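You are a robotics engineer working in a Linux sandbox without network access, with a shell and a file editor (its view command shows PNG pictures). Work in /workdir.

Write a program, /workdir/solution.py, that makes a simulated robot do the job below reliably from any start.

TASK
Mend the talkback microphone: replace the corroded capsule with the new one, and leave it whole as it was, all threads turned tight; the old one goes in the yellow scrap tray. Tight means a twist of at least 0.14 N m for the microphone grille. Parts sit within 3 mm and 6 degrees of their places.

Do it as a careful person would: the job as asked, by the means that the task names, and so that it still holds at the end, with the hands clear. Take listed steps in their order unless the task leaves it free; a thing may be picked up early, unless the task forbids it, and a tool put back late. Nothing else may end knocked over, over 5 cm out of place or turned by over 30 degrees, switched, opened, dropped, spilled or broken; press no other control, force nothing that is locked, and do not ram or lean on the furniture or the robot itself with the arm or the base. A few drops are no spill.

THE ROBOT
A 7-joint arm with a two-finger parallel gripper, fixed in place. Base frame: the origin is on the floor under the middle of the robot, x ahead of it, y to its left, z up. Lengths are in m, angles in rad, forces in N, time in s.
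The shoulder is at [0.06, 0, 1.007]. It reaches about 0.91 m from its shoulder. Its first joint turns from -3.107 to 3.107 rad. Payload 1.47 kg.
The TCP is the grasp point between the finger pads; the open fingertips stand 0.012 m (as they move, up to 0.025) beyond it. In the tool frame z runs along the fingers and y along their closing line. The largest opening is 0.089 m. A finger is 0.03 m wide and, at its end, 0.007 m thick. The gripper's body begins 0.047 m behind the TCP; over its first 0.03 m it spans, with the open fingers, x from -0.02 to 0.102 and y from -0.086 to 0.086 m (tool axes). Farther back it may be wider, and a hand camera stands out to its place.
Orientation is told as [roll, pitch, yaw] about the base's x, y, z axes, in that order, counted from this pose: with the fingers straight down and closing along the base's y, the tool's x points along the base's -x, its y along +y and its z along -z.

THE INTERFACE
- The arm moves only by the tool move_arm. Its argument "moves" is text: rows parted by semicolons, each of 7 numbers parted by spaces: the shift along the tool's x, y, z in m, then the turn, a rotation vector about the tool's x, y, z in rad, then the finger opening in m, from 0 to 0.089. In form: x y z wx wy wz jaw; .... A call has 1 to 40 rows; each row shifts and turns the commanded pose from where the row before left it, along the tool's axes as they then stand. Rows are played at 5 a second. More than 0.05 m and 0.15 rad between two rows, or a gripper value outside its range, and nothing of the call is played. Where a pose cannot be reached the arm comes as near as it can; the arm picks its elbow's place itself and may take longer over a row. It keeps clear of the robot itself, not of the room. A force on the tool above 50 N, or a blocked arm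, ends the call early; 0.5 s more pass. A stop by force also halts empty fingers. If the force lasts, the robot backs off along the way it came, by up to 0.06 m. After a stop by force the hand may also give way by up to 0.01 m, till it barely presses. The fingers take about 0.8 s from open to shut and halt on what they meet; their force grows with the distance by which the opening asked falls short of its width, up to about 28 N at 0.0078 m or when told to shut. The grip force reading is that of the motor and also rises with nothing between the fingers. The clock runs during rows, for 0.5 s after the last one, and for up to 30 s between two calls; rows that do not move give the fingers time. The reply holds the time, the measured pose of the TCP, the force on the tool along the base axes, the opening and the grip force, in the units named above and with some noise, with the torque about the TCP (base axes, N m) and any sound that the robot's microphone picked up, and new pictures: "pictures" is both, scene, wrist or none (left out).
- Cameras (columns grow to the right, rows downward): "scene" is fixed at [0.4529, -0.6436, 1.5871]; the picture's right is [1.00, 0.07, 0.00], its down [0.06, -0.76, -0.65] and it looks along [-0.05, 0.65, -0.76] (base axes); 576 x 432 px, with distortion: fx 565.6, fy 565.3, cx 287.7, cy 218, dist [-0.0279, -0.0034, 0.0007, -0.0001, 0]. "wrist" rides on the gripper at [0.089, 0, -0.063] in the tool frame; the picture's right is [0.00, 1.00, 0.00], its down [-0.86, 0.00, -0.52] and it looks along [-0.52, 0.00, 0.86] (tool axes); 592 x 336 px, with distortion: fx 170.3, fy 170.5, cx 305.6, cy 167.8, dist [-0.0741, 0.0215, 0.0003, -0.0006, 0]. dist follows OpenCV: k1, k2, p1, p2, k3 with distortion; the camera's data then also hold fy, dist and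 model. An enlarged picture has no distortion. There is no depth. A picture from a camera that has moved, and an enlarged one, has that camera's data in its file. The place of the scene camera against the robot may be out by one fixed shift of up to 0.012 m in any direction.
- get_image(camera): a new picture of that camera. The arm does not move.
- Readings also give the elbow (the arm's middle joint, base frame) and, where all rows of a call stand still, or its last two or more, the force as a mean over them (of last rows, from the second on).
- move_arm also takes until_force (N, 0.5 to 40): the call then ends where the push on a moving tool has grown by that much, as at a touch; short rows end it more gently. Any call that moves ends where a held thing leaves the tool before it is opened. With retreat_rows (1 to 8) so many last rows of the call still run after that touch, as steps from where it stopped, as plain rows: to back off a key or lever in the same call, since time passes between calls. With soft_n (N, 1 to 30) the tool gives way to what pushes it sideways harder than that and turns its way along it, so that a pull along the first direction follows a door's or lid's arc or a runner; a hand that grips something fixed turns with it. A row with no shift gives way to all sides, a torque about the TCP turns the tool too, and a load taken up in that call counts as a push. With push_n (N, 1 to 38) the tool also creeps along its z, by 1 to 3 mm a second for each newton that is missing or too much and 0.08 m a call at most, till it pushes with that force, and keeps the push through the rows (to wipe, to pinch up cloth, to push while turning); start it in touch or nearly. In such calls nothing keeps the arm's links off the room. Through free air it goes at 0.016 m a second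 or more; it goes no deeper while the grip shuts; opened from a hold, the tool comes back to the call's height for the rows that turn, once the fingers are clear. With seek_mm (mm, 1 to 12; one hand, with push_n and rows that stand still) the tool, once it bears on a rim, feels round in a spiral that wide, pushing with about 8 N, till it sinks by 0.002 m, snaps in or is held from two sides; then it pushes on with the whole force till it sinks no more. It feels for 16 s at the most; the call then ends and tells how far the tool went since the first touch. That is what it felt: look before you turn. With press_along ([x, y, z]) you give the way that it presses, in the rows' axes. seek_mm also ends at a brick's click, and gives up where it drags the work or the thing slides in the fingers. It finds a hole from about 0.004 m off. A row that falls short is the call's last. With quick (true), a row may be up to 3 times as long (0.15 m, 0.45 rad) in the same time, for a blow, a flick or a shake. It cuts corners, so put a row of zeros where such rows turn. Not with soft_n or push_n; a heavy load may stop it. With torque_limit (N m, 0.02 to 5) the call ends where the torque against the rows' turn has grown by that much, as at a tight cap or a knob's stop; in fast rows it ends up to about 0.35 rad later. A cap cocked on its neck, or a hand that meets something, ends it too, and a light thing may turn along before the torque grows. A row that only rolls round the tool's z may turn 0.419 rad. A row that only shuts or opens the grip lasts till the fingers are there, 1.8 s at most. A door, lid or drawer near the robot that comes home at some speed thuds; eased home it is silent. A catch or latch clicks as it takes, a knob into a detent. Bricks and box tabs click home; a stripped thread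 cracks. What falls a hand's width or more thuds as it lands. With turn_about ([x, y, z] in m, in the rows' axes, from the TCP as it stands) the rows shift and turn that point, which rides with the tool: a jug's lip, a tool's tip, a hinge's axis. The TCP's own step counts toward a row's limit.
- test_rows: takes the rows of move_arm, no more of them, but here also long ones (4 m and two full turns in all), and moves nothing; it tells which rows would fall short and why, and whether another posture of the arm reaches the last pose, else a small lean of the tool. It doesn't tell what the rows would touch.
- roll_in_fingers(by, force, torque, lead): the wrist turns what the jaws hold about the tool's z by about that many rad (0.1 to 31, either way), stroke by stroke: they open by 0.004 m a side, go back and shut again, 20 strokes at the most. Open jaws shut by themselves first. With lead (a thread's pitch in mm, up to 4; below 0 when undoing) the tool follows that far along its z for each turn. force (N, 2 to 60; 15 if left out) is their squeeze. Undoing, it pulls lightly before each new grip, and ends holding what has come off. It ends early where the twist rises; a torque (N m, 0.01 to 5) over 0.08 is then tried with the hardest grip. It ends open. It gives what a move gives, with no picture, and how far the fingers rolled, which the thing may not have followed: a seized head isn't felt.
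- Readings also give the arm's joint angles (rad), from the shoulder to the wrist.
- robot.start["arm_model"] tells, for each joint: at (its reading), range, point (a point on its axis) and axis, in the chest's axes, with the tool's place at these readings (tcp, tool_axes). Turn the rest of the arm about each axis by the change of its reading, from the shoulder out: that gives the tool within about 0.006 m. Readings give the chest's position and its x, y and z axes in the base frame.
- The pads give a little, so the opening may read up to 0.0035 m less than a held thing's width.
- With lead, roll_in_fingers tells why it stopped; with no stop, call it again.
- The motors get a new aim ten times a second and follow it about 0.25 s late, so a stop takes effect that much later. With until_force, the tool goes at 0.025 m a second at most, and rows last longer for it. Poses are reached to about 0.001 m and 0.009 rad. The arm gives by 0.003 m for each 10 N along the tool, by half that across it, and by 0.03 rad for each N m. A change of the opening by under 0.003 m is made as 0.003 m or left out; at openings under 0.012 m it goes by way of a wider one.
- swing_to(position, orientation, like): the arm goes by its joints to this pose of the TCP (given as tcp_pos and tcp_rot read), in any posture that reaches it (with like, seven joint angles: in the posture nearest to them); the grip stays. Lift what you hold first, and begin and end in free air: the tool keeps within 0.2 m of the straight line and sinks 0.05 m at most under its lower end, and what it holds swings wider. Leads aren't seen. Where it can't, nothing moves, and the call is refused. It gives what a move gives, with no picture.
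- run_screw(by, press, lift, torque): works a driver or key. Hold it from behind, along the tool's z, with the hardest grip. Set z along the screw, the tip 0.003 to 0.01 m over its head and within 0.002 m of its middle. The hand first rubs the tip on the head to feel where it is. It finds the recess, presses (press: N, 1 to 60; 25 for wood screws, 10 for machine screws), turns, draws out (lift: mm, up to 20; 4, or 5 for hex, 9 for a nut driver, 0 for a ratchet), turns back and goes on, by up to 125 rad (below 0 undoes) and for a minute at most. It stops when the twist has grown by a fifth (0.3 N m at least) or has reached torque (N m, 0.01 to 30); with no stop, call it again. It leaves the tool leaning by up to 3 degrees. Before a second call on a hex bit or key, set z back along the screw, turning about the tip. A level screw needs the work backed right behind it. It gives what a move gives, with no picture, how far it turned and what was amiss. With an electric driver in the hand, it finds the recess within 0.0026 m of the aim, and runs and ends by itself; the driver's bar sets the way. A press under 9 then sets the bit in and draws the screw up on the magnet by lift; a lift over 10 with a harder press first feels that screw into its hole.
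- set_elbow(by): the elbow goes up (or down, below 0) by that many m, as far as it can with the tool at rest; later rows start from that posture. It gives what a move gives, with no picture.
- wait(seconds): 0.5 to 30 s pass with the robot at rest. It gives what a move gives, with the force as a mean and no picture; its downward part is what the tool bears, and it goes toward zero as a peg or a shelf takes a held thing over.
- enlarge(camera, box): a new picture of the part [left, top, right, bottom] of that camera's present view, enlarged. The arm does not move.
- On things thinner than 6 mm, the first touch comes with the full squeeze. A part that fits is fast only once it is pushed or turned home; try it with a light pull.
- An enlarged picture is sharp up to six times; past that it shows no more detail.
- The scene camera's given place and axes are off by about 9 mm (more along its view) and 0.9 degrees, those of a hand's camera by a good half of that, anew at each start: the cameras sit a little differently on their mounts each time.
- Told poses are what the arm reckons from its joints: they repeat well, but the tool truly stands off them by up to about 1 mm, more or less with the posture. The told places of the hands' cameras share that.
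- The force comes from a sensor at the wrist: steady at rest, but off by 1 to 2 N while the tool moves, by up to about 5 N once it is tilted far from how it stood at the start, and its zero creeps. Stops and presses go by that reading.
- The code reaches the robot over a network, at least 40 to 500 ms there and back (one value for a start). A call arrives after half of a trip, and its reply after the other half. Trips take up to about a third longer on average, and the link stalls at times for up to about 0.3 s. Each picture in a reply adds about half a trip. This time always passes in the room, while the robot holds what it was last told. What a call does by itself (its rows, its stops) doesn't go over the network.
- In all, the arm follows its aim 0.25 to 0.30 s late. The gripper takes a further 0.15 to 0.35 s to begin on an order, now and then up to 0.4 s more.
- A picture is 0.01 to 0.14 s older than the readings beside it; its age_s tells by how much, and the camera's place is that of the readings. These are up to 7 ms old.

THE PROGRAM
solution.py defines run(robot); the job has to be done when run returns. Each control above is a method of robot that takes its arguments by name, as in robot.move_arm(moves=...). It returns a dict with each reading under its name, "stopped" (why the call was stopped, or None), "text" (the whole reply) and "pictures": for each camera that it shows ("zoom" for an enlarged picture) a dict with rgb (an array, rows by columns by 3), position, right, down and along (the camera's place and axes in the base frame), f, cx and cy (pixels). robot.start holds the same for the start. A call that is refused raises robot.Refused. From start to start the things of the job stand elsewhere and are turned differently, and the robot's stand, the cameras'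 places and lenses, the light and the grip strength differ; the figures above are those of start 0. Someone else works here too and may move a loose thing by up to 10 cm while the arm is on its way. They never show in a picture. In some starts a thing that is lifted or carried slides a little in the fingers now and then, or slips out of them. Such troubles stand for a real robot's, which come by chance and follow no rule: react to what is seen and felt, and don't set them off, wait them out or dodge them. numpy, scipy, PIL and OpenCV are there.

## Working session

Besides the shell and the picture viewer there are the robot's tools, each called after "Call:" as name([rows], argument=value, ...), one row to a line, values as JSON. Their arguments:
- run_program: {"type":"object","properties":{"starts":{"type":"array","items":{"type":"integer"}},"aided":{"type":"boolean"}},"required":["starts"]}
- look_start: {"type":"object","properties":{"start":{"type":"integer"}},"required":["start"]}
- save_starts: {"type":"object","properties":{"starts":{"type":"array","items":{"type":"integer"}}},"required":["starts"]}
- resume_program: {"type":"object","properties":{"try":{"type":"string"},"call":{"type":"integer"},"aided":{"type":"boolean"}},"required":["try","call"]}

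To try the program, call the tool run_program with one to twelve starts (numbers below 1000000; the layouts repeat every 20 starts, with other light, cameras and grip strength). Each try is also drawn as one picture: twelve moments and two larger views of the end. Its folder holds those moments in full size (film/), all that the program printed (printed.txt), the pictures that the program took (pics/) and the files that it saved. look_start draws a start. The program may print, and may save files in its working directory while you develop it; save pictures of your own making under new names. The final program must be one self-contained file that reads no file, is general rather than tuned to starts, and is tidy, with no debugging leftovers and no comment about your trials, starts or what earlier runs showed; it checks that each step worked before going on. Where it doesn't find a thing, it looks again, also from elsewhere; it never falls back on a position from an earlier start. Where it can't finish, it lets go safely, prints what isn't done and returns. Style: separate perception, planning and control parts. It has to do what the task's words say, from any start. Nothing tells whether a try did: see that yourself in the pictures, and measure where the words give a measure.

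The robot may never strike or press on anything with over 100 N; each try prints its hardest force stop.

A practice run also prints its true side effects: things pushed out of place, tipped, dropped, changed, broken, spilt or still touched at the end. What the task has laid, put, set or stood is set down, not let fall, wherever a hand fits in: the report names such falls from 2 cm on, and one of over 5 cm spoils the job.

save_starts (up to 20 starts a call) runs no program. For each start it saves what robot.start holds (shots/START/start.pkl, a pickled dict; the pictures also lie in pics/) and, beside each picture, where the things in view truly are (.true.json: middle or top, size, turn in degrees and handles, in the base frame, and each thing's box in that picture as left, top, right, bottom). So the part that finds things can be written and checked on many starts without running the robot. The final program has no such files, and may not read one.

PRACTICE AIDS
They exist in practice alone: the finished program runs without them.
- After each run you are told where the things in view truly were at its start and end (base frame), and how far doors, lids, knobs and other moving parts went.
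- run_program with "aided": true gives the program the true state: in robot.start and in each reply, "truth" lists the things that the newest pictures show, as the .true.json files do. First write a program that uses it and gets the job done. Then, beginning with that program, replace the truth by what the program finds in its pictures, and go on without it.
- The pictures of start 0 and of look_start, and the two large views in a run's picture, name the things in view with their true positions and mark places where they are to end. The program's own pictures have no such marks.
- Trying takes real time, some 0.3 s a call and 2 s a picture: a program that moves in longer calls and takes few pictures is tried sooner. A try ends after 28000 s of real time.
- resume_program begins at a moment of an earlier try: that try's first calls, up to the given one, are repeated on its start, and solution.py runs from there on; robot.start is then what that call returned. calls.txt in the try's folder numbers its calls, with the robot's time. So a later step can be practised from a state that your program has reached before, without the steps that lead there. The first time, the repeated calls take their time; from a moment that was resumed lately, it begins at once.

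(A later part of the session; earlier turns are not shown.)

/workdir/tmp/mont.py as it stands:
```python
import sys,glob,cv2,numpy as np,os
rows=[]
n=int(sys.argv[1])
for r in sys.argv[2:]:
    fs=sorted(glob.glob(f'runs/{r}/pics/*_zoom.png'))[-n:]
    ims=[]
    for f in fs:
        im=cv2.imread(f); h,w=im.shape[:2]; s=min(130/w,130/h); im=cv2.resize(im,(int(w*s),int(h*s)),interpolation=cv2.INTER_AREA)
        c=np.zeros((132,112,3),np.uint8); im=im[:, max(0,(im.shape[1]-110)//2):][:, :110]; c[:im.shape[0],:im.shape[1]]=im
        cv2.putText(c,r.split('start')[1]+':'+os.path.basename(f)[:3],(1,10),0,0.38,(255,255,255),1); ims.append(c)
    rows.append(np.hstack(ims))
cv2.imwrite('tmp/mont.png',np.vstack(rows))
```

Call:
run_program(starts=[326,327,328,329,330,331,332,333,334,335])

```text
start 326: the program ran to its end; ended at 543 s after 292 calls; force stops 0; side effects: none; picture: runs/040_start326/film.png
truly, at the start (base frame, m): talkback microphone middle [0.452, -0.214, 0.916], turned -171.0 degrees; new capsule middle [0.314, -0.371, 0.865], turned -138.0 degrees; microphone grille middle [0.452, -0.214, 0.996], turned -171.0 degrees; yellow scrap tray top [0.58, -0.099, 0.854], turned -135.0 degrees
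truly, at the end (base frame, m): talkback microphone middle [0.452, -0.214, 0.916], turned -165.0 degrees; microphone grille middle [0.452, -0.214, 0.996], turned -45.0 degrees; corroded capsule middle [0.582, -0.097, 0.869], turned 171.0 degrees; yellow scrap tray top [0.582, -0.099, 0.854], turned -135.0 degrees; yellow scrap tray middle [0.582, -0.099, 0.862], turned -135.0 degrees; vacuum tube middle [0.658, -0.275, 0.884], turned -135.0 degrees; pickup bobbin middle [0.552, -0.382, 0.858], turned 35.0 degrees; vacuum tube middle [0.691, -0.242, 0.884], turned -135.0 degrees; pickup bobbin middle [0.481, -0.452, 0.858], turned 49.0 degrees; vacuum tube middle [0.723, -0.21, 0.884], turned -135.0 degrees; pickup winder reset button middle [0.625, -0.461, 0.924], slid to -0.0 (shut 0.0, open 0.003); tube holder block middle [0.707, -0.226, 0.86], turned -45.0 degrees; tube tester test button middle [0.728, -0.367, 0.934], slid to -0.0 (shut 0.0, open 0.003); pickup winder start button middle [0.596, -0.49, 0.924], slid to -0.0 (shut 0.0, open 0.003); vacuum tube middle [0.756, -0.177, 0.884], turned -135.0 degrees; pickup winder turns knob middle [0.569, -0.541, 0.929], turned to 0.0 degrees (shut 0.0, open 270.0)
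truly, parts that move: pickup winder reset button slides from 0 (shut) to 3 (open) mm: -0 at the start, -0 to -0 on the way, -0 at the end; pickup winder start button slides from 0 (shut) to 3 (open) mm: -0 at the start, -0 to -0 on the way, -0 at the end; tube tester test button slides from 0 (shut) to 3 (open) mm: -0 at the start, -0 to -0 on the way, -0 at the end; pickup winder turns knob turns from 0 (shut) to 270 (open) degrees: 0 at the start, 0 to 0 on the way, 0 at the end; pickup winder speed knob turns from 0 (shut) to 270 (open) degrees: 0 at the start, 0 to 0 on the way, 0 at the end; pickup winder power switch turns from 0 (shut) to 50 (open) degrees: -0 at the start, -0 to -0 on the way, -0 at the end; tube tester heater knob turns from 0 (shut) to 270 (open) degrees: 0 at the start, 0 to 0 on the way, 0 at the end; tube tester power switch turns from 0 (shut) to 50 (open) degrees: -0 at the start, -0 to -0 on the way, -0 at the end
Done: find the microphone, the tray and the new capsule.
Done: unscrew the grille.
Done: lift off the liner.
Done: pull the corroded capsule.
Done: put the corroded capsule in the scrap tray.
Done: set the new capsule on its peg.
Done: press the new capsule home.
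Setback: the liner is not where it was.
Done: put the liner back.
Done: screw the grille on.
The grille is tight at 0.24 N m.
Done: turn the grille tight.
The microphone is mended.

start 327: the program ran to its end; ended at 600 s after 301 calls; force stops 0; side effects: none; picture: runs/040_start327/film.png
truly, at the start (base frame, m): talkback microphone middle [0.551, -0.23, 0.916], turned -122.0 degrees; new capsule middle [0.513, -0.387, 0.865], turned 68.0 degrees; microphone grille middle [0.551, -0.23, 0.996], turned -122.0 degrees; yellow scrap tray top [0.686, -0.134, 0.854], turned -135.0 degrees
truly, at the end (base frame, m): talkback microphone middle [0.551, -0.23, 0.916], turned -122.0 degrees; microphone grille middle [0.551, -0.23, 0.996], turned -1.0 degrees; corroded capsule middle [0.685, -0.132, 0.869], turned 27.0 degrees; yellow scrap tray top [0.686, -0.134, 0.854], turned -135.0 degrees; yellow scrap tray middle [0.686, -0.134, 0.862], turned -135.0 degrees; vacuum tube middle [0.765, -0.31, 0.884], turned -135.0 degrees; pickup bobbin middle [0.658, -0.417, 0.858], turned 35.0 degrees; vacuum tube middle [0.797, -0.278, 0.884], turned -135.0 degrees; vacuum tube middle [0.83, -0.245, 0.884], turned -135.0 degrees; pickup bobbin middle [0.587, -0.488, 0.858], turned 49.0 degrees; tube holder block middle [0.813, -0.261, 0.86], turned -45.0 degrees; pickup winder reset button middle [0.731, -0.497, 0.924], slid to -0.0 (shut 0.0, open 0.003); tube tester test button middle [0.835, -0.403, 0.934], slid to -0.0 (shut 0.0, open 0.003); pickup winder start button middle [0.702, -0.525, 0.924], slid to -0.0 (shut 0.0, open 0.003); vacuum tube middle [0.862, -0.212, 0.884], turned -135.0 degrees; pickup winder turns knob middle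 [0.676, -0.576, 0.929], turned to 0.0 degrees (shut 0.0, open 270.0)
truly, parts that move: pickup winder reset button slides from 0 (shut) to 3 (open) mm: -0 at the start, -0 to -0 on the way, -0 at the end; pickup winder start button slides from 0 (shut) to 3 (open) mm: -0 at the start, -0 to -0 on the way, -0 at the end; tube tester test button slides from 0 (shut) to 3 (open) mm: -0 at the start, -0 to -0 on the way, -0 at the end; pickup winder turns knob turns from 0 (shut) to 270 (open) degrees: 0 at the start, 0 to 0 on the way, 0 at the end; pickup winder faceplate turns from 0 (shut) to 360 (open) degrees: 0 at the start, 0 to 0 on the way, 0 at the end; tube tester heater knob turns from 0 (shut) to 270 (open) degrees: 0 at the start, 0 to 0 on the way, 0 at the end; pickup winder speed knob turns from 0 (shut) to 270 (open) degrees: 0 at the start, 0 to 0 on the way, 0 at the end; pickup winder power switch turns from 0 (shut) to 50 (open) degrees: -0 at the start, -0 to -0 on the way, -0 at the end
Done: find the microphone, the tray and the new capsule.
Done: unscrew the grille.
Done: lift off the liner.
Done: pull the corroded capsule.
Done: put the corroded capsule in the scrap tray.
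Done: set the new capsule on its peg.
Done: press the new capsule home.
Setback: the arm was stopped (stopped in row 10: the held thing left the tool; the commanded pose is now the measured one).
Done: put the liner back.
Done: screw the grille on.
The grille is tight at 0.21 N m.
Done: turn the grille tight.
The microphone is mended.

start 328: the program ran to its end; ended at 664 s after 273 calls; force stops 0; side effects: none; picture: runs/040_start328/film.png
truly, at the start (base frame, m): talkback microphone middle [0.56, -0.326, 0.916], turned -179.0 degrees; new capsule middle [0.445, -0.4, 0.865], turned 142.0 degrees; microphone grille middle [0.56, -0.326, 0.996], turned -179.0 degrees; yellow scrap tray top [0.686, -0.205, 0.854], turned -135.0 degrees; copper wire spool middle [0.513, -0.633, 0.87], turned -45.0 degrees
truly, at the end (base frame, m): talkback microphone middle [0.559, -0.326, 0.916], turned -179.0 degrees; microphone grille middle [0.559, -0.326, 0.996], turned 31.0 degrees; corroded capsule middle [0.687, -0.204, 0.869], turned 179.0 degrees; yellow scrap tray top [0.686, -0.205, 0.854], turned -135.0 degrees; vacuum tube middle [0.764, -0.381, 0.884], turned -135.0 degrees; yellow scrap tray middle [0.686, -0.205, 0.862], turned -135.0 degrees; pickup bobbin middle [0.658, -0.488, 0.858], turned 35.0 degrees; vacuum tube middle [0.797, -0.349, 0.884], turned -135.0 degrees; pickup bobbin middle [0.587, -0.559, 0.858], turned 49.0 degrees; pickup winder reset button middle [0.73, -0.568, 0.924], slid to -0.0 (shut 0.0, open 0.003); vacuum tube middle [0.829, -0.316, 0.884], turned -135.0 degrees; tube tester test button middle [0.834, -0.474, 0.934], slid to -0.0 (shut 0.0, open 0.003); pickup winder start button middle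 [0.702, -0.596, 0.924], slid to -0.0 (shut 0.0, open 0.003); tube holder block middle [0.813, -0.332, 0.86], turned -45.0 degrees; vacuum tube middle [0.862, -0.284, 0.884], turned -135.0 degrees; pickup winder turns knob middle [0.675, -0.647, 0.929], turned to 0.0 degrees (shut 0.0, open 270.0)
truly, parts that move: pickup winder reset button slides from 0 (shut) to 3 (open) mm: -0 at the start, -0 to -0 on the way, -0 at the end; pickup winder start button slides from 0 (shut) to 3 (open) mm: -0 at the start, -0 to -0 on the way, -0 at the end; tube tester test button slides from 0 (shut) to 3 (open) mm: -0 at the start, -0 to -0 on the way, -0 at the end; pickup winder turns knob turns from 0 (shut) to 270 (open) degrees: 0 at the start, 0 to 0 on the way, 0 at the end; pickup winder power switch turns from 0 (shut) to 50 (open) degrees: -0 at the start, -0 to -0 on the way, -0 at the end; pickup winder speed knob turns from 0 (shut) to 270 (open) degrees: 0 at the start, 0 to 0 on the way, 0 at the end; soldering station heat knob turns from 0 (shut) to 270 (open) degrees: 0 at the start, 0 to 0 on the way, 0 at the end; tube tester heater knob turns from 0 (shut) to 270 (open) degrees: 0 at the start, 0 to 0 on the way, 0 at the end
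Done: find the microphone, the tray and the new capsule.
Done: unscrew the grille.
Done: lift off the liner.
Done: pull the corroded capsule.
Done: put the corroded capsule in the scrap tray.
Done: set the new capsule on its peg.
Done: press the new capsule home.
Done: put the liner back.
Done: screw the grille on.
The grille is tight at 0.22 N m.
Done: turn the grille tight.
The microphone is mended.

start 329: the program ran to its end; ended at 557 s after 279 calls; force stops 0; side effects: none; picture: runs/040_start329/film.png
truly, at the start (base frame, m): talkback microphone middle [0.615, -0.195, 0.916], turned -140.0 degrees; new capsule middle [0.58, -0.297, 0.865], turned 59.0 degrees; microphone grille middle [0.615, -0.195, 0.996], turned -140.0 degrees; yellow scrap tray top [0.686, -0.063, 0.854], turned -135.0 degrees; yellow scrap tray middle [0.686, -0.063, 0.862], turned -135.0 degrees
truly, at the end (base frame, m): talkback microphone middle [0.615, -0.195, 0.916], turned -140.0 degrees; microphone grille middle [0.615, -0.195, 0.996], turned -141.0 degrees; corroded capsule middle [0.685, -0.061, 0.869], turned -159.0 degrees; yellow scrap tray top [0.686, -0.063, 0.854], turned -135.0 degrees; vacuum tube middle [0.764, -0.239, 0.884], turned -135.0 degrees; vacuum tube middle [0.797, -0.207, 0.884], turned -135.0 degrees; yellow scrap tray middle [0.686, -0.063, 0.862], turned -135.0 degrees; pickup bobbin middle [0.658, -0.346, 0.858], turned 35.0 degrees; tube tester test button middle [0.835, -0.332, 0.934], slid to -0.0 (shut 0.0, open 0.003); vacuum tube middle [0.83, -0.174, 0.884], turned -135.0 degrees; pickup winder reset button middle [0.731, -0.426, 0.924], slid to -0.0 (shut 0.0, open 0.003); tube holder block middle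 [0.813, -0.191, 0.86], turned -45.0 degrees; pickup winder start button middle [0.702, -0.454, 0.924], slid to -0.0 (shut 0.0, open 0.003); vacuum tube middle [0.862, -0.142, 0.884], turned -135.0 degrees; pickup bobbin middle [0.587, -0.417, 0.858], turned 49.0 degrees; tube tester heater knob middle [0.919, -0.254, 0.939], turned to 0.0 degrees (shut 0.0, open 270.0)
truly, parts that move: tube tester test button slides from 0 (shut) to 3 (open) mm: -0 at the start, -0 to -0 on the way, -0 at the end; pickup winder reset button slides from 0 (shut) to 3 (open) mm: -0 at the start, -0 to -0 on the way, -0 at the end; pickup winder start button slides from 0 (shut) to 3 (open) mm: -0 at the start, -0 to -0 on the way, -0 at the end; tube tester heater knob turns from 0 (shut) to 270 (open) degrees: 0 at the start, 0 to 0 on the way, 0 at the end; pickup winder turns knob turns from 0 (shut) to 270 (open) degrees: 0 at the start, 0 to 0 on the way, 0 at the end; tube tester power switch turns from 0 (shut) to 50 (open) degrees: -0 at the start, -0 to -0 on the way, -0 at the end; pickup winder speed knob turns from 0 (shut) to 270 (open) degrees: 0 at the start, 0 to 0 on the way, 0 at the end
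Done: find the microphone, the tray and the new capsule.
Done: unscrew the grille.
Done: lift off the liner.
Done: pull the corroded capsule.
Done: put the corroded capsule in the scrap tray.
Done: set the new capsule on its peg.
Done: press the new capsule home.
Done: put the liner back.
Done: screw the grille on.
The grille is tight at 0.22 N m.
Done: turn the grille tight.
The microphone is mended.

start 330: the program ran to its end; ended at 653 s after 274 calls; force stops 0; side effects: none; picture: runs/040_start330/film.png
truly, at the start (base frame, m): talkback microphone middle [0.532, -0.352, 0.916], turned -124.0 degrees; new capsule middle [0.496, -0.179, 0.865], turned 16.0 degrees; microphone grille middle [0.532, -0.352, 0.996], turned -124.0 degrees; yellow scrap tray top [0.651, -0.169, 0.854], turned -135.0 degrees; yellow scrap tray middle [0.651, -0.169, 0.862], turned -135.0 degrees
truly, at the end (base frame, m): talkback microphone middle [0.532, -0.352, 0.916], turned -124.0 degrees; microphone grille middle [0.532, -0.352, 0.996], turned -22.0 degrees; corroded capsule middle [0.653, -0.168, 0.869], turned -136.0 degrees; yellow scrap tray top [0.652, -0.17, 0.854], turned -135.0 degrees; pickup bobbin middle [0.622, -0.452, 0.858], turned 35.0 degrees; vacuum tube middle [0.729, -0.345, 0.884], turned -135.0 degrees; pickup winder reset button middle [0.695, -0.532, 0.924], slid to -0.0 (shut 0.0, open 0.003); pickup bobbin middle [0.552, -0.523, 0.858], turned 49.0 degrees; pickup winder start button middle [0.667, -0.56, 0.924], slid to -0.0 (shut 0.0, open 0.003); vacuum tube middle [0.762, -0.313, 0.884], turned -135.0 degrees; tube tester test button middle [0.799, -0.438, 0.934], slid to -0.0 (shut 0.0, open 0.003); pickup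 winder turns knob middle [0.64, -0.611, 0.929], turned to 0.0 degrees (shut 0.0, open 270.0); yellow scrap tray middle [0.652, -0.17, 0.862], turned -135.0 degrees; copper wire spool middle [0.478, -0.597, 0.87], turned -45.0 degrees; vacuum tube middle [0.794, -0.28, 0.884], turned -135.0 degrees; pickup winder speed knob middle [0.598, -0.654, 0.929], turned to 0.0 degrees (shut 0.0, open 270.0)
truly, parts that move: pickup winder reset button slides from 0 (shut) to 3 (open) mm: -0 at the start, -0 to -0 on the way, -0 at the end; pickup winder start button slides from 0 (shut) to 3 (open) mm: -0 at the start, -0 to -0 on the way, -0 at the end; tube tester test button slides from 0 (shut) to 3 (open) mm: -0 at the start, -0 to -0 on the way, -0 at the end; pickup winder turns knob turns from 0 (shut) to 270 (open) degrees: 0 at the start, 0 to 0 on the way, 0 at the end; pickup winder speed knob turns from 0 (shut) to 270 (open) degrees: 0 at the start, 0 to 0 on the way, 0 at the end; pickup winder power switch turns from 0 (shut) to 50 (open) degrees: -0 at the start, -0 to -0 on the way, -0 at the end; tube tester heater knob turns from 0 (shut) to 270 (open) degrees: 0 at the start, 0 to 0 on the way, 0 at the end
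Done: find the microphone, the tray and the new capsule.
Done: unscrew the grille.
Done: lift off the liner.
Done: pull the corroded capsule.
Done: put the corroded capsule in the scrap tray.
Done: set the new capsule on its peg.
Done: press the new capsule home.
Done: put the liner back.
Done: screw the grille on.
The grille is tight at 0.22 N m.
Done: turn the grille tight.
The microphone is mended.

start 331: the program ran to its end; ended at 510 s after 270 calls; force stops 0; side effects: none; picture: runs/040_start331/film.png
truly, at the start (base frame, m): talkback microphone middle [0.483, -0.211, 0.916], turned -114.0 degrees; new capsule middle [0.321, -0.413, 0.865], turned -28.0 degrees; microphone grille middle [0.483, -0.211, 0.996], turned -114.0 degrees; yellow scrap tray top [0.615, -0.134, 0.854], turned -135.0 degrees
truly, at the end (base frame, m): talkback microphone middle [0.483, -0.211, 0.916], turned -114.0 degrees; microphone grille middle [0.483, -0.211, 0.996], turned -83.0 degrees; corroded capsule middle [0.618, -0.133, 0.869], turned -134.0 degrees; yellow scrap tray top [0.616, -0.135, 0.854], turned -135.0 degrees; yellow scrap tray middle [0.616, -0.135, 0.862], turned -135.0 degrees; vacuum tube middle [0.694, -0.31, 0.884], turned -135.0 degrees; vacuum tube middle [0.726, -0.278, 0.884], turned -135.0 degrees; pickup bobbin middle [0.587, -0.417, 0.858], turned 35.0 degrees; vacuum tube middle [0.759, -0.245, 0.884], turned -135.0 degrees; tube holder block middle [0.742, -0.262, 0.86], turned -45.0 degrees; pickup bobbin middle [0.516, -0.488, 0.858], turned 49.0 degrees; tube tester test button middle [0.764, -0.403, 0.934], slid to -0.0 (shut 0.0, open 0.003); vacuum tube middle [0.791, -0.213, 0.884], turned -135.0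 degrees; pickup winder reset button middle [0.66, -0.497, 0.924], slid to -0.0 (shut 0.0, open 0.003); pickup winder start button middle [0.631, -0.525, 0.924], slid to -0.0 (shut 0.0, open 0.003); tube tester heater knob middle [0.849, -0.325, 0.939], turned to 0.0 degrees (shut 0.0, open 270.0)
truly, parts that move: tube tester test button slides from 0 (shut) to 3 (open) mm: -0 at the start, -0 to -0 on the way, -0 at the end; pickup winder reset button slides from 0 (shut) to 3 (open) mm: -0 at the start, -0 to -0 on the way, -0 at the end; tube tester heater knob turns from 0 (shut) to 270 (open) degrees: 0 at the start, 0 to 0 on the way, 0 at the end; pickup winder turns knob turns from 0 (shut) to 270 (open) degrees: 0 at the start, 0 to 0 on the way, 0 at the end; tube tester power switch turns from 0 (shut) to 50 (open) degrees: -0 at the start, -0 to -0 on the way, -0 at the end; pickup winder start button slides from 0 (shut) to 3 (open) mm: -0 at the start, -0 to -0 on the way, -0 at the end; pickup winder power switch turns from 0 (shut) to 50 (open) degrees: -0 at the start, -0 to -0 on the way, -0 at the end; soldering station heat knob turns from 0 (shut) to 270 (open) degrees: 0 at the start, 0 to 0 on the way, 0 at the end
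Done: find the microphone, the tray and the new capsule.
Done: unscrew the grille.
Done: lift off the liner.
Done: pull the corroded capsule.
Done: put the corroded capsule in the scrap tray.
Done: set the new capsule on its peg.
Done: press the new capsule home.
Done: put the liner back.
Done: screw the grille on.
The grille is tight at 0.21 N m.
Done: turn the grille tight.
The microphone is mended.

start 332: the program ran to its end; ended at 573 s after 290 calls; force stops 0; side effects: none; picture: runs/040_start332/film.png
truly, at the start (base frame, m): talkback microphone middle [0.301, -0.38, 0.916], turned -130.0 degrees; new capsule middle [0.299, -0.186, 0.865], turned -25.0 degrees; microphone grille middle [0.301, -0.38, 0.996], turned -130.0 degrees; yellow scrap tray top [0.401, -0.231, 0.854], turned -154.0 degrees
truly, at the end (base frame, m): talkback microphone middle [0.301, -0.38, 0.916], turned -130.0 degrees; microphone grille middle [0.301, -0.38, 0.996], turned 176.0 degrees; corroded capsule middle [0.4, -0.228, 0.869], turned -123.0 degrees; yellow scrap tray top [0.402, -0.232, 0.854], turned -154.0 degrees; copper wire spool middle [0.336, -0.527, 0.87], turned -45.0 degrees; pickup bobbin middle [0.41, -0.452, 0.858], turned 49.0 degrees; pickup winder start button middle [0.526, -0.49, 0.924], slid to -0.0 (shut 0.0, open 0.003); pickup winder turns knob middle [0.499, -0.541, 0.929], turned to 0.0 degrees (shut 0.0, open 270.0); yellow scrap tray middle [0.402, -0.232, 0.862], turned -154.0 degrees; pickup winder speed knob middle [0.456, -0.583, 0.929], turned to 0.0 degrees (shut 0.0, open 270.0); pickup bobbin middle [0.481, -0.382, 0.858], turned 35.0 degrees; pickup winder power switch middle [0.416, -0.616, 0.934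], turned to -0.0 degrees (shut 0.0, open 50.0); pickup winder reset button middle [0.554, -0.462, 0.924], slid to -0.0 (shut 0.0, open 0.003); cross screwdriver middle [0.269, -0.622, 0.865], turned -35.0 degrees; vacuum tube middle [0.588, -0.275, 0.884], turned -135.0 degrees; pickup winder middle [0.538, -0.58, 0.899], turned -135.0 degrees
truly, parts that move: pickup winder power switch turns from 0 (shut) to 50 (open) degrees: -0 at the start, -0 to -0 on the way, -0 at the end; pickup winder speed knob turns from 0 (shut) to 270 (open) degrees: 0 at the start, 0 to 0 on the way, 0 at the end; pickup winder turns knob turns from 0 (shut) to 270 (open) degrees: 0 at the start, 0 to 0 on the way, 0 at the end; pickup winder start button slides from 0 (shut) to 3 (open) mm: -0 at the start, -0 to -0 on the way, -0 at the end; pickup winder reset button slides from 0 (shut) to 3 (open) mm: -0 at the start, -0 to -0 on the way, -0 at the end; soldering station heat knob turns from 0 (shut) to 270 (open) degrees: 0 at the start, 0 to 0 on the way, 0 at the end; soldering station power switch turns from 0 (shut) to 50 (open) degrees: -0 at the start, -0 to -0 on the way, -0 at the end; tube tester test button slides from 0 (shut) to 3 (open) mm: -0 at the start, -0 to -0 on the way, -0 at the end
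Done: find the microphone, the tray and the new capsule.
Done: unscrew the grille.
Done: lift off the liner.
Done: pull the corroded capsule.
Done: put the corroded capsule in the scrap tray.
Done: set the new capsule on its peg.
Done: press the new capsule home.
Done: put the liner back.
Setback: the grille is not where it was.
Done: screw the grille on.
The grille is tight at 0.24 N m.
Done: turn the grille tight.
The microphone is mended.

start 333: the program ran to its end; ended at 629 s after 306 calls; force stops 0; side effects: none; picture: runs/040_start333/film.png
truly, at the start (base frame, m): talkback microphone middle [0.485, -0.332, 0.916], turned 153.0 degrees; new capsule middle [0.417, -0.538, 0.865], turned 78.0 degrees; microphone grille middle [0.485, -0.332, 0.996], turned 153.0 degrees; yellow scrap tray top [0.615, -0.205, 0.854], turned -135.0 degrees; yellow scrap tray middle [0.615, -0.205, 0.862], turned -135.0 degrees
truly, at the end (base frame, m): talkback microphone middle [0.485, -0.332, 0.916], turned 153.0 degrees; microphone grille middle [0.485, -0.332, 0.996], turned -85.0 degrees; corroded capsule middle [0.616, -0.204, 0.869], turned 154.0 degrees; yellow scrap tray top [0.616, -0.205, 0.854], turned -135.0 degrees; vacuum tube middle [0.694, -0.381, 0.884], turned -135.0 degrees; yellow scrap tray middle [0.616, -0.205, 0.862], turned -135.0 degrees; pickup bobbin middle [0.587, -0.488, 0.858], turned 35.0 degrees; vacuum tube middle [0.726, -0.348, 0.884], turned -135.0 degrees; pickup bobbin middle [0.516, -0.558, 0.858], turned 49.0 degrees; pickup winder reset button middle [0.66, -0.568, 0.924], slid to -0.0 (shut 0.0, open 0.003); pickup winder start button middle [0.632, -0.596, 0.924], slid to -0.0 (shut 0.0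, open 0.003); vacuum tube middle [0.759, -0.316, 0.884], turned -135.0 degrees; tube tester test button middle [0.764, -0.473, 0.934], slid to -0.0 (shut 0.0, open 0.003); tube holder block middle [0.743, -0.332, 0.86], turned -45.0 degrees; pickup winder turns knob middle [0.605, -0.647, 0.929], turned to 0.0 degrees (shut 0.0, open 270.0); vacuum tube middle [0.791, -0.283, 0.884], turned -135.0 degrees
truly, parts that move: pickup winder reset button slides from 0 (shut) to 3 (open) mm: -0 at the start, -0 to -0 on the way, -0 at the end; pickup winder start button slides from 0 (shut) to 3 (open) mm: -0 at the start, -0 to -0 on the way, -0 at the end; tube tester test button slides from 0 (shut) to 3 (open) mm: -0 at the start, -0 to -0 on the way, -0 at the end; pickup winder turns knob turns from 0 (shut) to 270 (open) degrees: 0 at the start, 0 to 0 on the way, 0 at the end; pickup winder speed knob turns from 0 (shut) to 270 (open) degrees: 0 at the start, 0 to 0 on the way, 0 at the end; pickup winder power switch turns from 0 (shut) to 50 (open) degrees: -0 at the start, -0 to -0 on the way, -0 at the end; tube tester heater knob turns from 0 (shut) to 270 (open) degrees: 0 at the start, 0 to 0 on the way, 0 at the end; soldering station heat knob turns from 0 (shut) to 270 (open) degrees: 0 at the start, 0 to 0 on the way, 0 at the end
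Done: find the microphone, the tray and the new capsule.
Done: unscrew the grille.
Done: lift off the liner.
Done: pull the corroded capsule.
Done: put the corroded capsule in the scrap tray.
Setback: the new capsule is not where it was.
Done: set the new capsule on its peg.
Done: press the new capsule home.
Done: put the liner back.
Done: screw the grille on.
The grille is tight at 0.21 N m.
Done: turn the grille tight.
The microphone is mended.

start 334: the program ran to its end; ended at 528 s after 276 calls; force stops 0; side effects: none; picture: runs/040_start334/film.png
truly, at the start (base frame, m): talkback microphone middle [0.585, -0.204, 0.916], turned -121.0 degrees; new capsule middle [0.435, -0.314, 0.865], turned -100.0 degrees; microphone grille middle [0.585, -0.204, 0.996], turned -121.0 degrees; yellow scrap tray top [0.721, -0.099, 0.854], turned -135.0 degrees
truly, at the end (base frame, m): talkback microphone middle [0.585, -0.204, 0.916], turned -121.0 degrees; microphone grille middle [0.585, -0.204, 0.996], turned -101.0 degrees; corroded capsule middle [0.722, -0.098, 0.869], turned -125.0 degrees; yellow scrap tray top [0.722, -0.099, 0.854], turned -135.0 degrees; yellow scrap tray middle [0.722, -0.099, 0.862], turned -135.0 degrees; vacuum tube middle [0.8, -0.275, 0.884], turned -135.0 degrees; pickup bobbin middle [0.693, -0.382, 0.858], turned 35.0 degrees; vacuum tube middle [0.832, -0.242, 0.884], turned -135.0 degrees; pickup bobbin middle [0.622, -0.452, 0.858], turned 49.0 degrees; vacuum tube middle [0.865, -0.21, 0.884], turned -135.0 degrees; pickup winder reset button middle [0.766, -0.461, 0.924], slid to -0.0 (shut 0.0, open 0.003); tube holder block middle [0.849, -0.226, 0.86], turned -45.0 degrees; tube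 tester test button middle [0.87, -0.367, 0.934], slid to -0.0 (shut 0.0, open 0.003); pickup winder start button middle [0.738, -0.49, 0.924], slid to -0.0 (shut 0.0, open 0.003); vacuum tube middle [0.897, -0.177, 0.884], turned -135.0 degrees; pickup winder turns knob middle [0.711, -0.541, 0.929], turned to 0.0 degrees (shut 0.0, open 270.0)
truly, parts that move: pickup winder reset button slides from 0 (shut) to 3 (open) mm: -0 at the start, -0 to -0 on the way, -0 at the end; tube tester test button slides from 0 (shut) to 3 (open) mm: -0 at the start, -0 to -0 on the way, -0 at the end; pickup winder start button slides from 0 (shut) to 3 (open) mm: -0 at the start, -0 to -0 on the way, -0 at the end; pickup winder turns knob turns from 0 (shut) to 270 (open) degrees: 0 at the start, 0 to 0 on the way, 0 at the end; pickup winder speed knob turns from 0 (shut) to 270 (open) degrees: 0 at the start, 0 to 0 on the way, 0 at the end; pickup winder power switch turns from 0 (shut) to 50 (open) degrees: -0 at the start, -0 to -0 on the way, -0 at the end
Done: find the microphone, the tray and the new capsule.
Done: unscrew the grille.
Done: lift off the liner.
Done: pull the corroded capsule.
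Done: put the corroded capsule in the scrap tray.
Done: set the new capsule on its peg.
Done: press the new capsule home.
Done: put the liner back.
Done: screw the grille on.
The grille is tight at 0.23 N m.
Done: turn the grille tight.
The microphone is mended.

start 335: the program ran to its end; ended at 556 s after 273 calls; force stops 0; side effects: none; picture: runs/040_start335/film.png
truly, at the start (base frame, m): talkback microphone middle [0.523, -0.26, 0.916], turned -150.0 degrees; new capsule middle [0.387, -0.223, 0.865], turned 176.0 degrees; microphone grille middle [0.523, -0.26, 0.996], turned -150.0 degrees; yellow scrap tray top [0.615, -0.134, 0.854], turned -135.0 degrees
truly, at the end (base frame, m): talkback microphone middle [0.523, -0.26, 0.916], turned -150.0 degrees; microphone grille middle [0.523, -0.26, 0.996], turned -132.0 degrees; corroded capsule middle [0.617, -0.136, 0.869], turned -168.0 degrees; yellow scrap tray top [0.616, -0.134, 0.854], turned -135.0 degrees; vacuum tube middle [0.694, -0.31, 0.884], turned -135.0 degrees; yellow scrap tray middle [0.616, -0.134, 0.862], turned -135.0 degrees; vacuum tube middle [0.726, -0.278, 0.884], turned -135.0 degrees; pickup bobbin middle [0.587, -0.417, 0.858], turned 35.0 degrees; vacuum tube middle [0.759, -0.245, 0.884], turned -135.0 degrees; tube tester test button middle [0.764, -0.403, 0.934], slid to -0.0 (shut 0.0, open 0.003); pickup winder reset button middle [0.66, -0.497, 0.924], slid to -0.0 (shut 0.0, open 0.003); tube holder block middle [0.743, -0.261, 0.86], turned -45.0 degrees; pickup winder start button middle [0.632, -0.525, 0.924], slid to -0.0 (shut 0.0, open 0.003); pickup bobbin middle [0.516, -0.488, 0.858], turned 49.0 degrees; vacuum tube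 middle [0.791, -0.213, 0.884], turned -135.0 degrees; tube tester heater knob middle [0.849, -0.325, 0.939], turned to 0.0 degrees (shut 0.0, open 270.0)
truly, parts that move: pickup winder reset button slides from 0 (shut) to 3 (open) mm: -0 at the start, -0 to -0 on the way, -0 at the end; tube tester test button slides from 0 (shut) to 3 (open) mm: -0 at the start, -0 to -0 on the way, -0 at the end; pickup winder start button slides from 0 (shut) to 3 (open) mm: -0 at the start, -0 to -0 on the way, -0 at the end; pickup winder turns knob turns from 0 (shut) to 270 (open) degrees: 0 at the start, 0 to 0 on the way, 0 at the end; pickup winder speed knob turns from 0 (shut) to 270 (open) degrees: 0 at the start, 0 to 0 on the way, 0 at the end; pickup winder power switch turns from 0 (shut) to 50 (open) degrees: -0 at the start, -0 to -0 on the way, -0 at the end; tube tester heater knob turns from 0 (shut) to 270 (open) degrees: 0 at the start, 0 to 0 on the way, 0 at the end; tube tester power switch turns from 0 (shut) to 50 (open) degrees: -0 at the start, -0 to -0 on the way, -0 at the end
Done: find the microphone, the tray and the new capsule.
Done: unscrew the grille.
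Done: lift off the liner.
Done: pull the corroded capsule.
Done: put the corroded capsule in the scrap tray.
Done: set the new capsule on its peg.
Done: press the new capsule home.
Done: put the liner back.
Done: screw the grille on.
The grille is tight at 0.24 N m.
Done: turn the grille tight.
The microphone is mended.
```

```bash
cd /workdir && python3 tmp/mont.py 13 040_start{326,327,328,329,330,331,332,333,334,335} && python3 - <<'P'
import glob,cv2,numpy as np,os
m=cv2.imread('tmp/mont.png'); m=np.vstack([m[i*132:i*132+76] for i in range(10)])
ims=[]
for f in sorted(glob.glob('runs/040_start327/pics/*_zoom.png'))[-16:-6]:
    im=cv2.imread(f); im=cv2.resize(im,(290,190)); cv2.putText(im,'327:'+os.path.basename(f)[:3],(2,14),0,0.5,(255,255,255),1); ims.append(im)
b=np.vstack([np.hstack(ims[:5]),np.hstack(ims[5:])]); b=np.pad(b,((10,0),(0,m.shape[1]-b.shape[1]),(0,0)))
cv2.imwrite('tmp/mont.png',np.vstack([m,b]))
P
cmp solution.py runs/040_start335/solution.py && echo final-is-tested
```

```text
final-is-tested
```

View /workdir/tmp/mont.png

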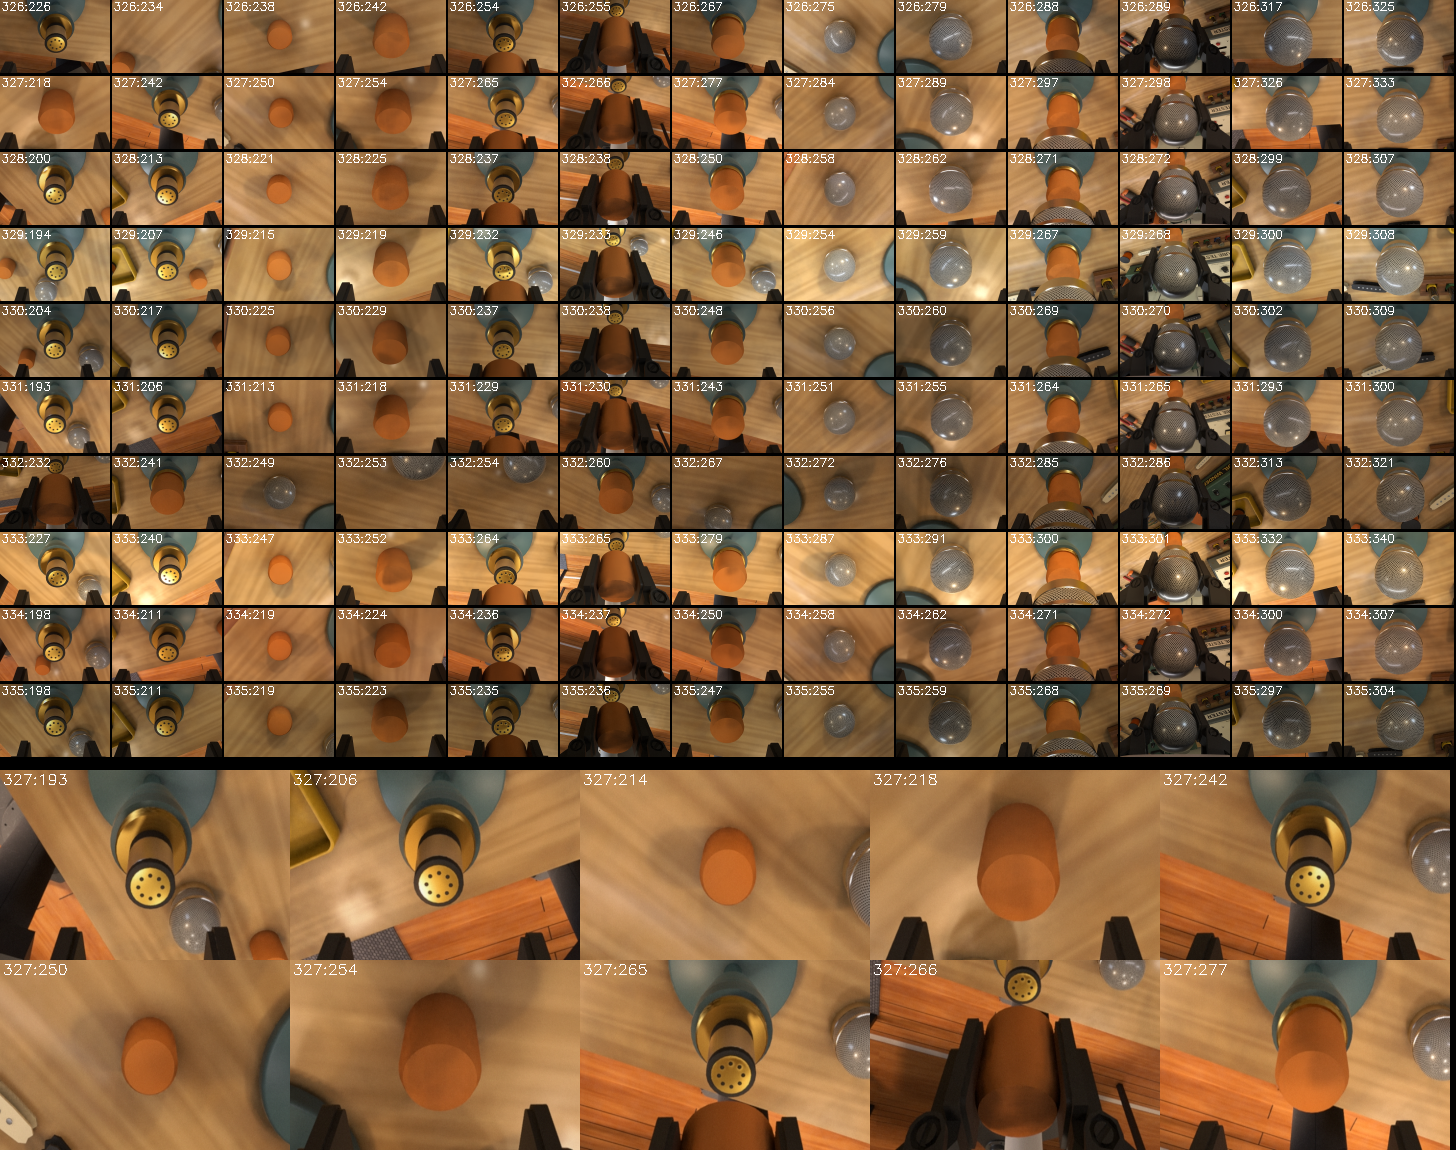

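```bash
cd /workdir && python3 - <<'P'
import glob,cv2,numpy as np,os
ims=[]
for r,lo,hi in (('037_start319',222,243),('040_start327',219,241)):
    for f in sorted(glob.glob(f'runs/{r}/pics/*_wrist.png')):
        k=int(os.path.basename(f)[:3])
        if lo<=k<=hi:
            im=cv2.imread(f); cv2.putText(im,f'{r[-3:]}:{k}',(2,14),0,0.5,(255,255,255),1); ims.append(im); print(f)
cv2.imwrite('tmp/a.png',np.hstack(ims))
P
```

```text
runs/037_start319/pics/234_wrist.png
runs/040_start327/pics/232_wrist.png
```

View /workdir/tmp/a.png

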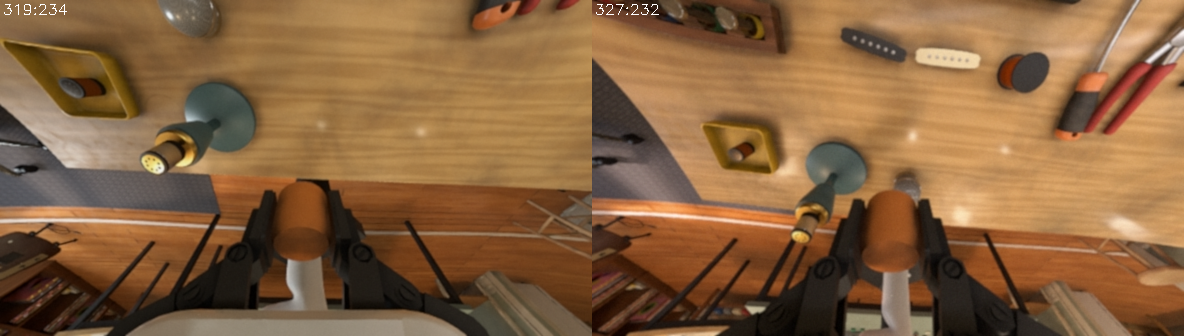

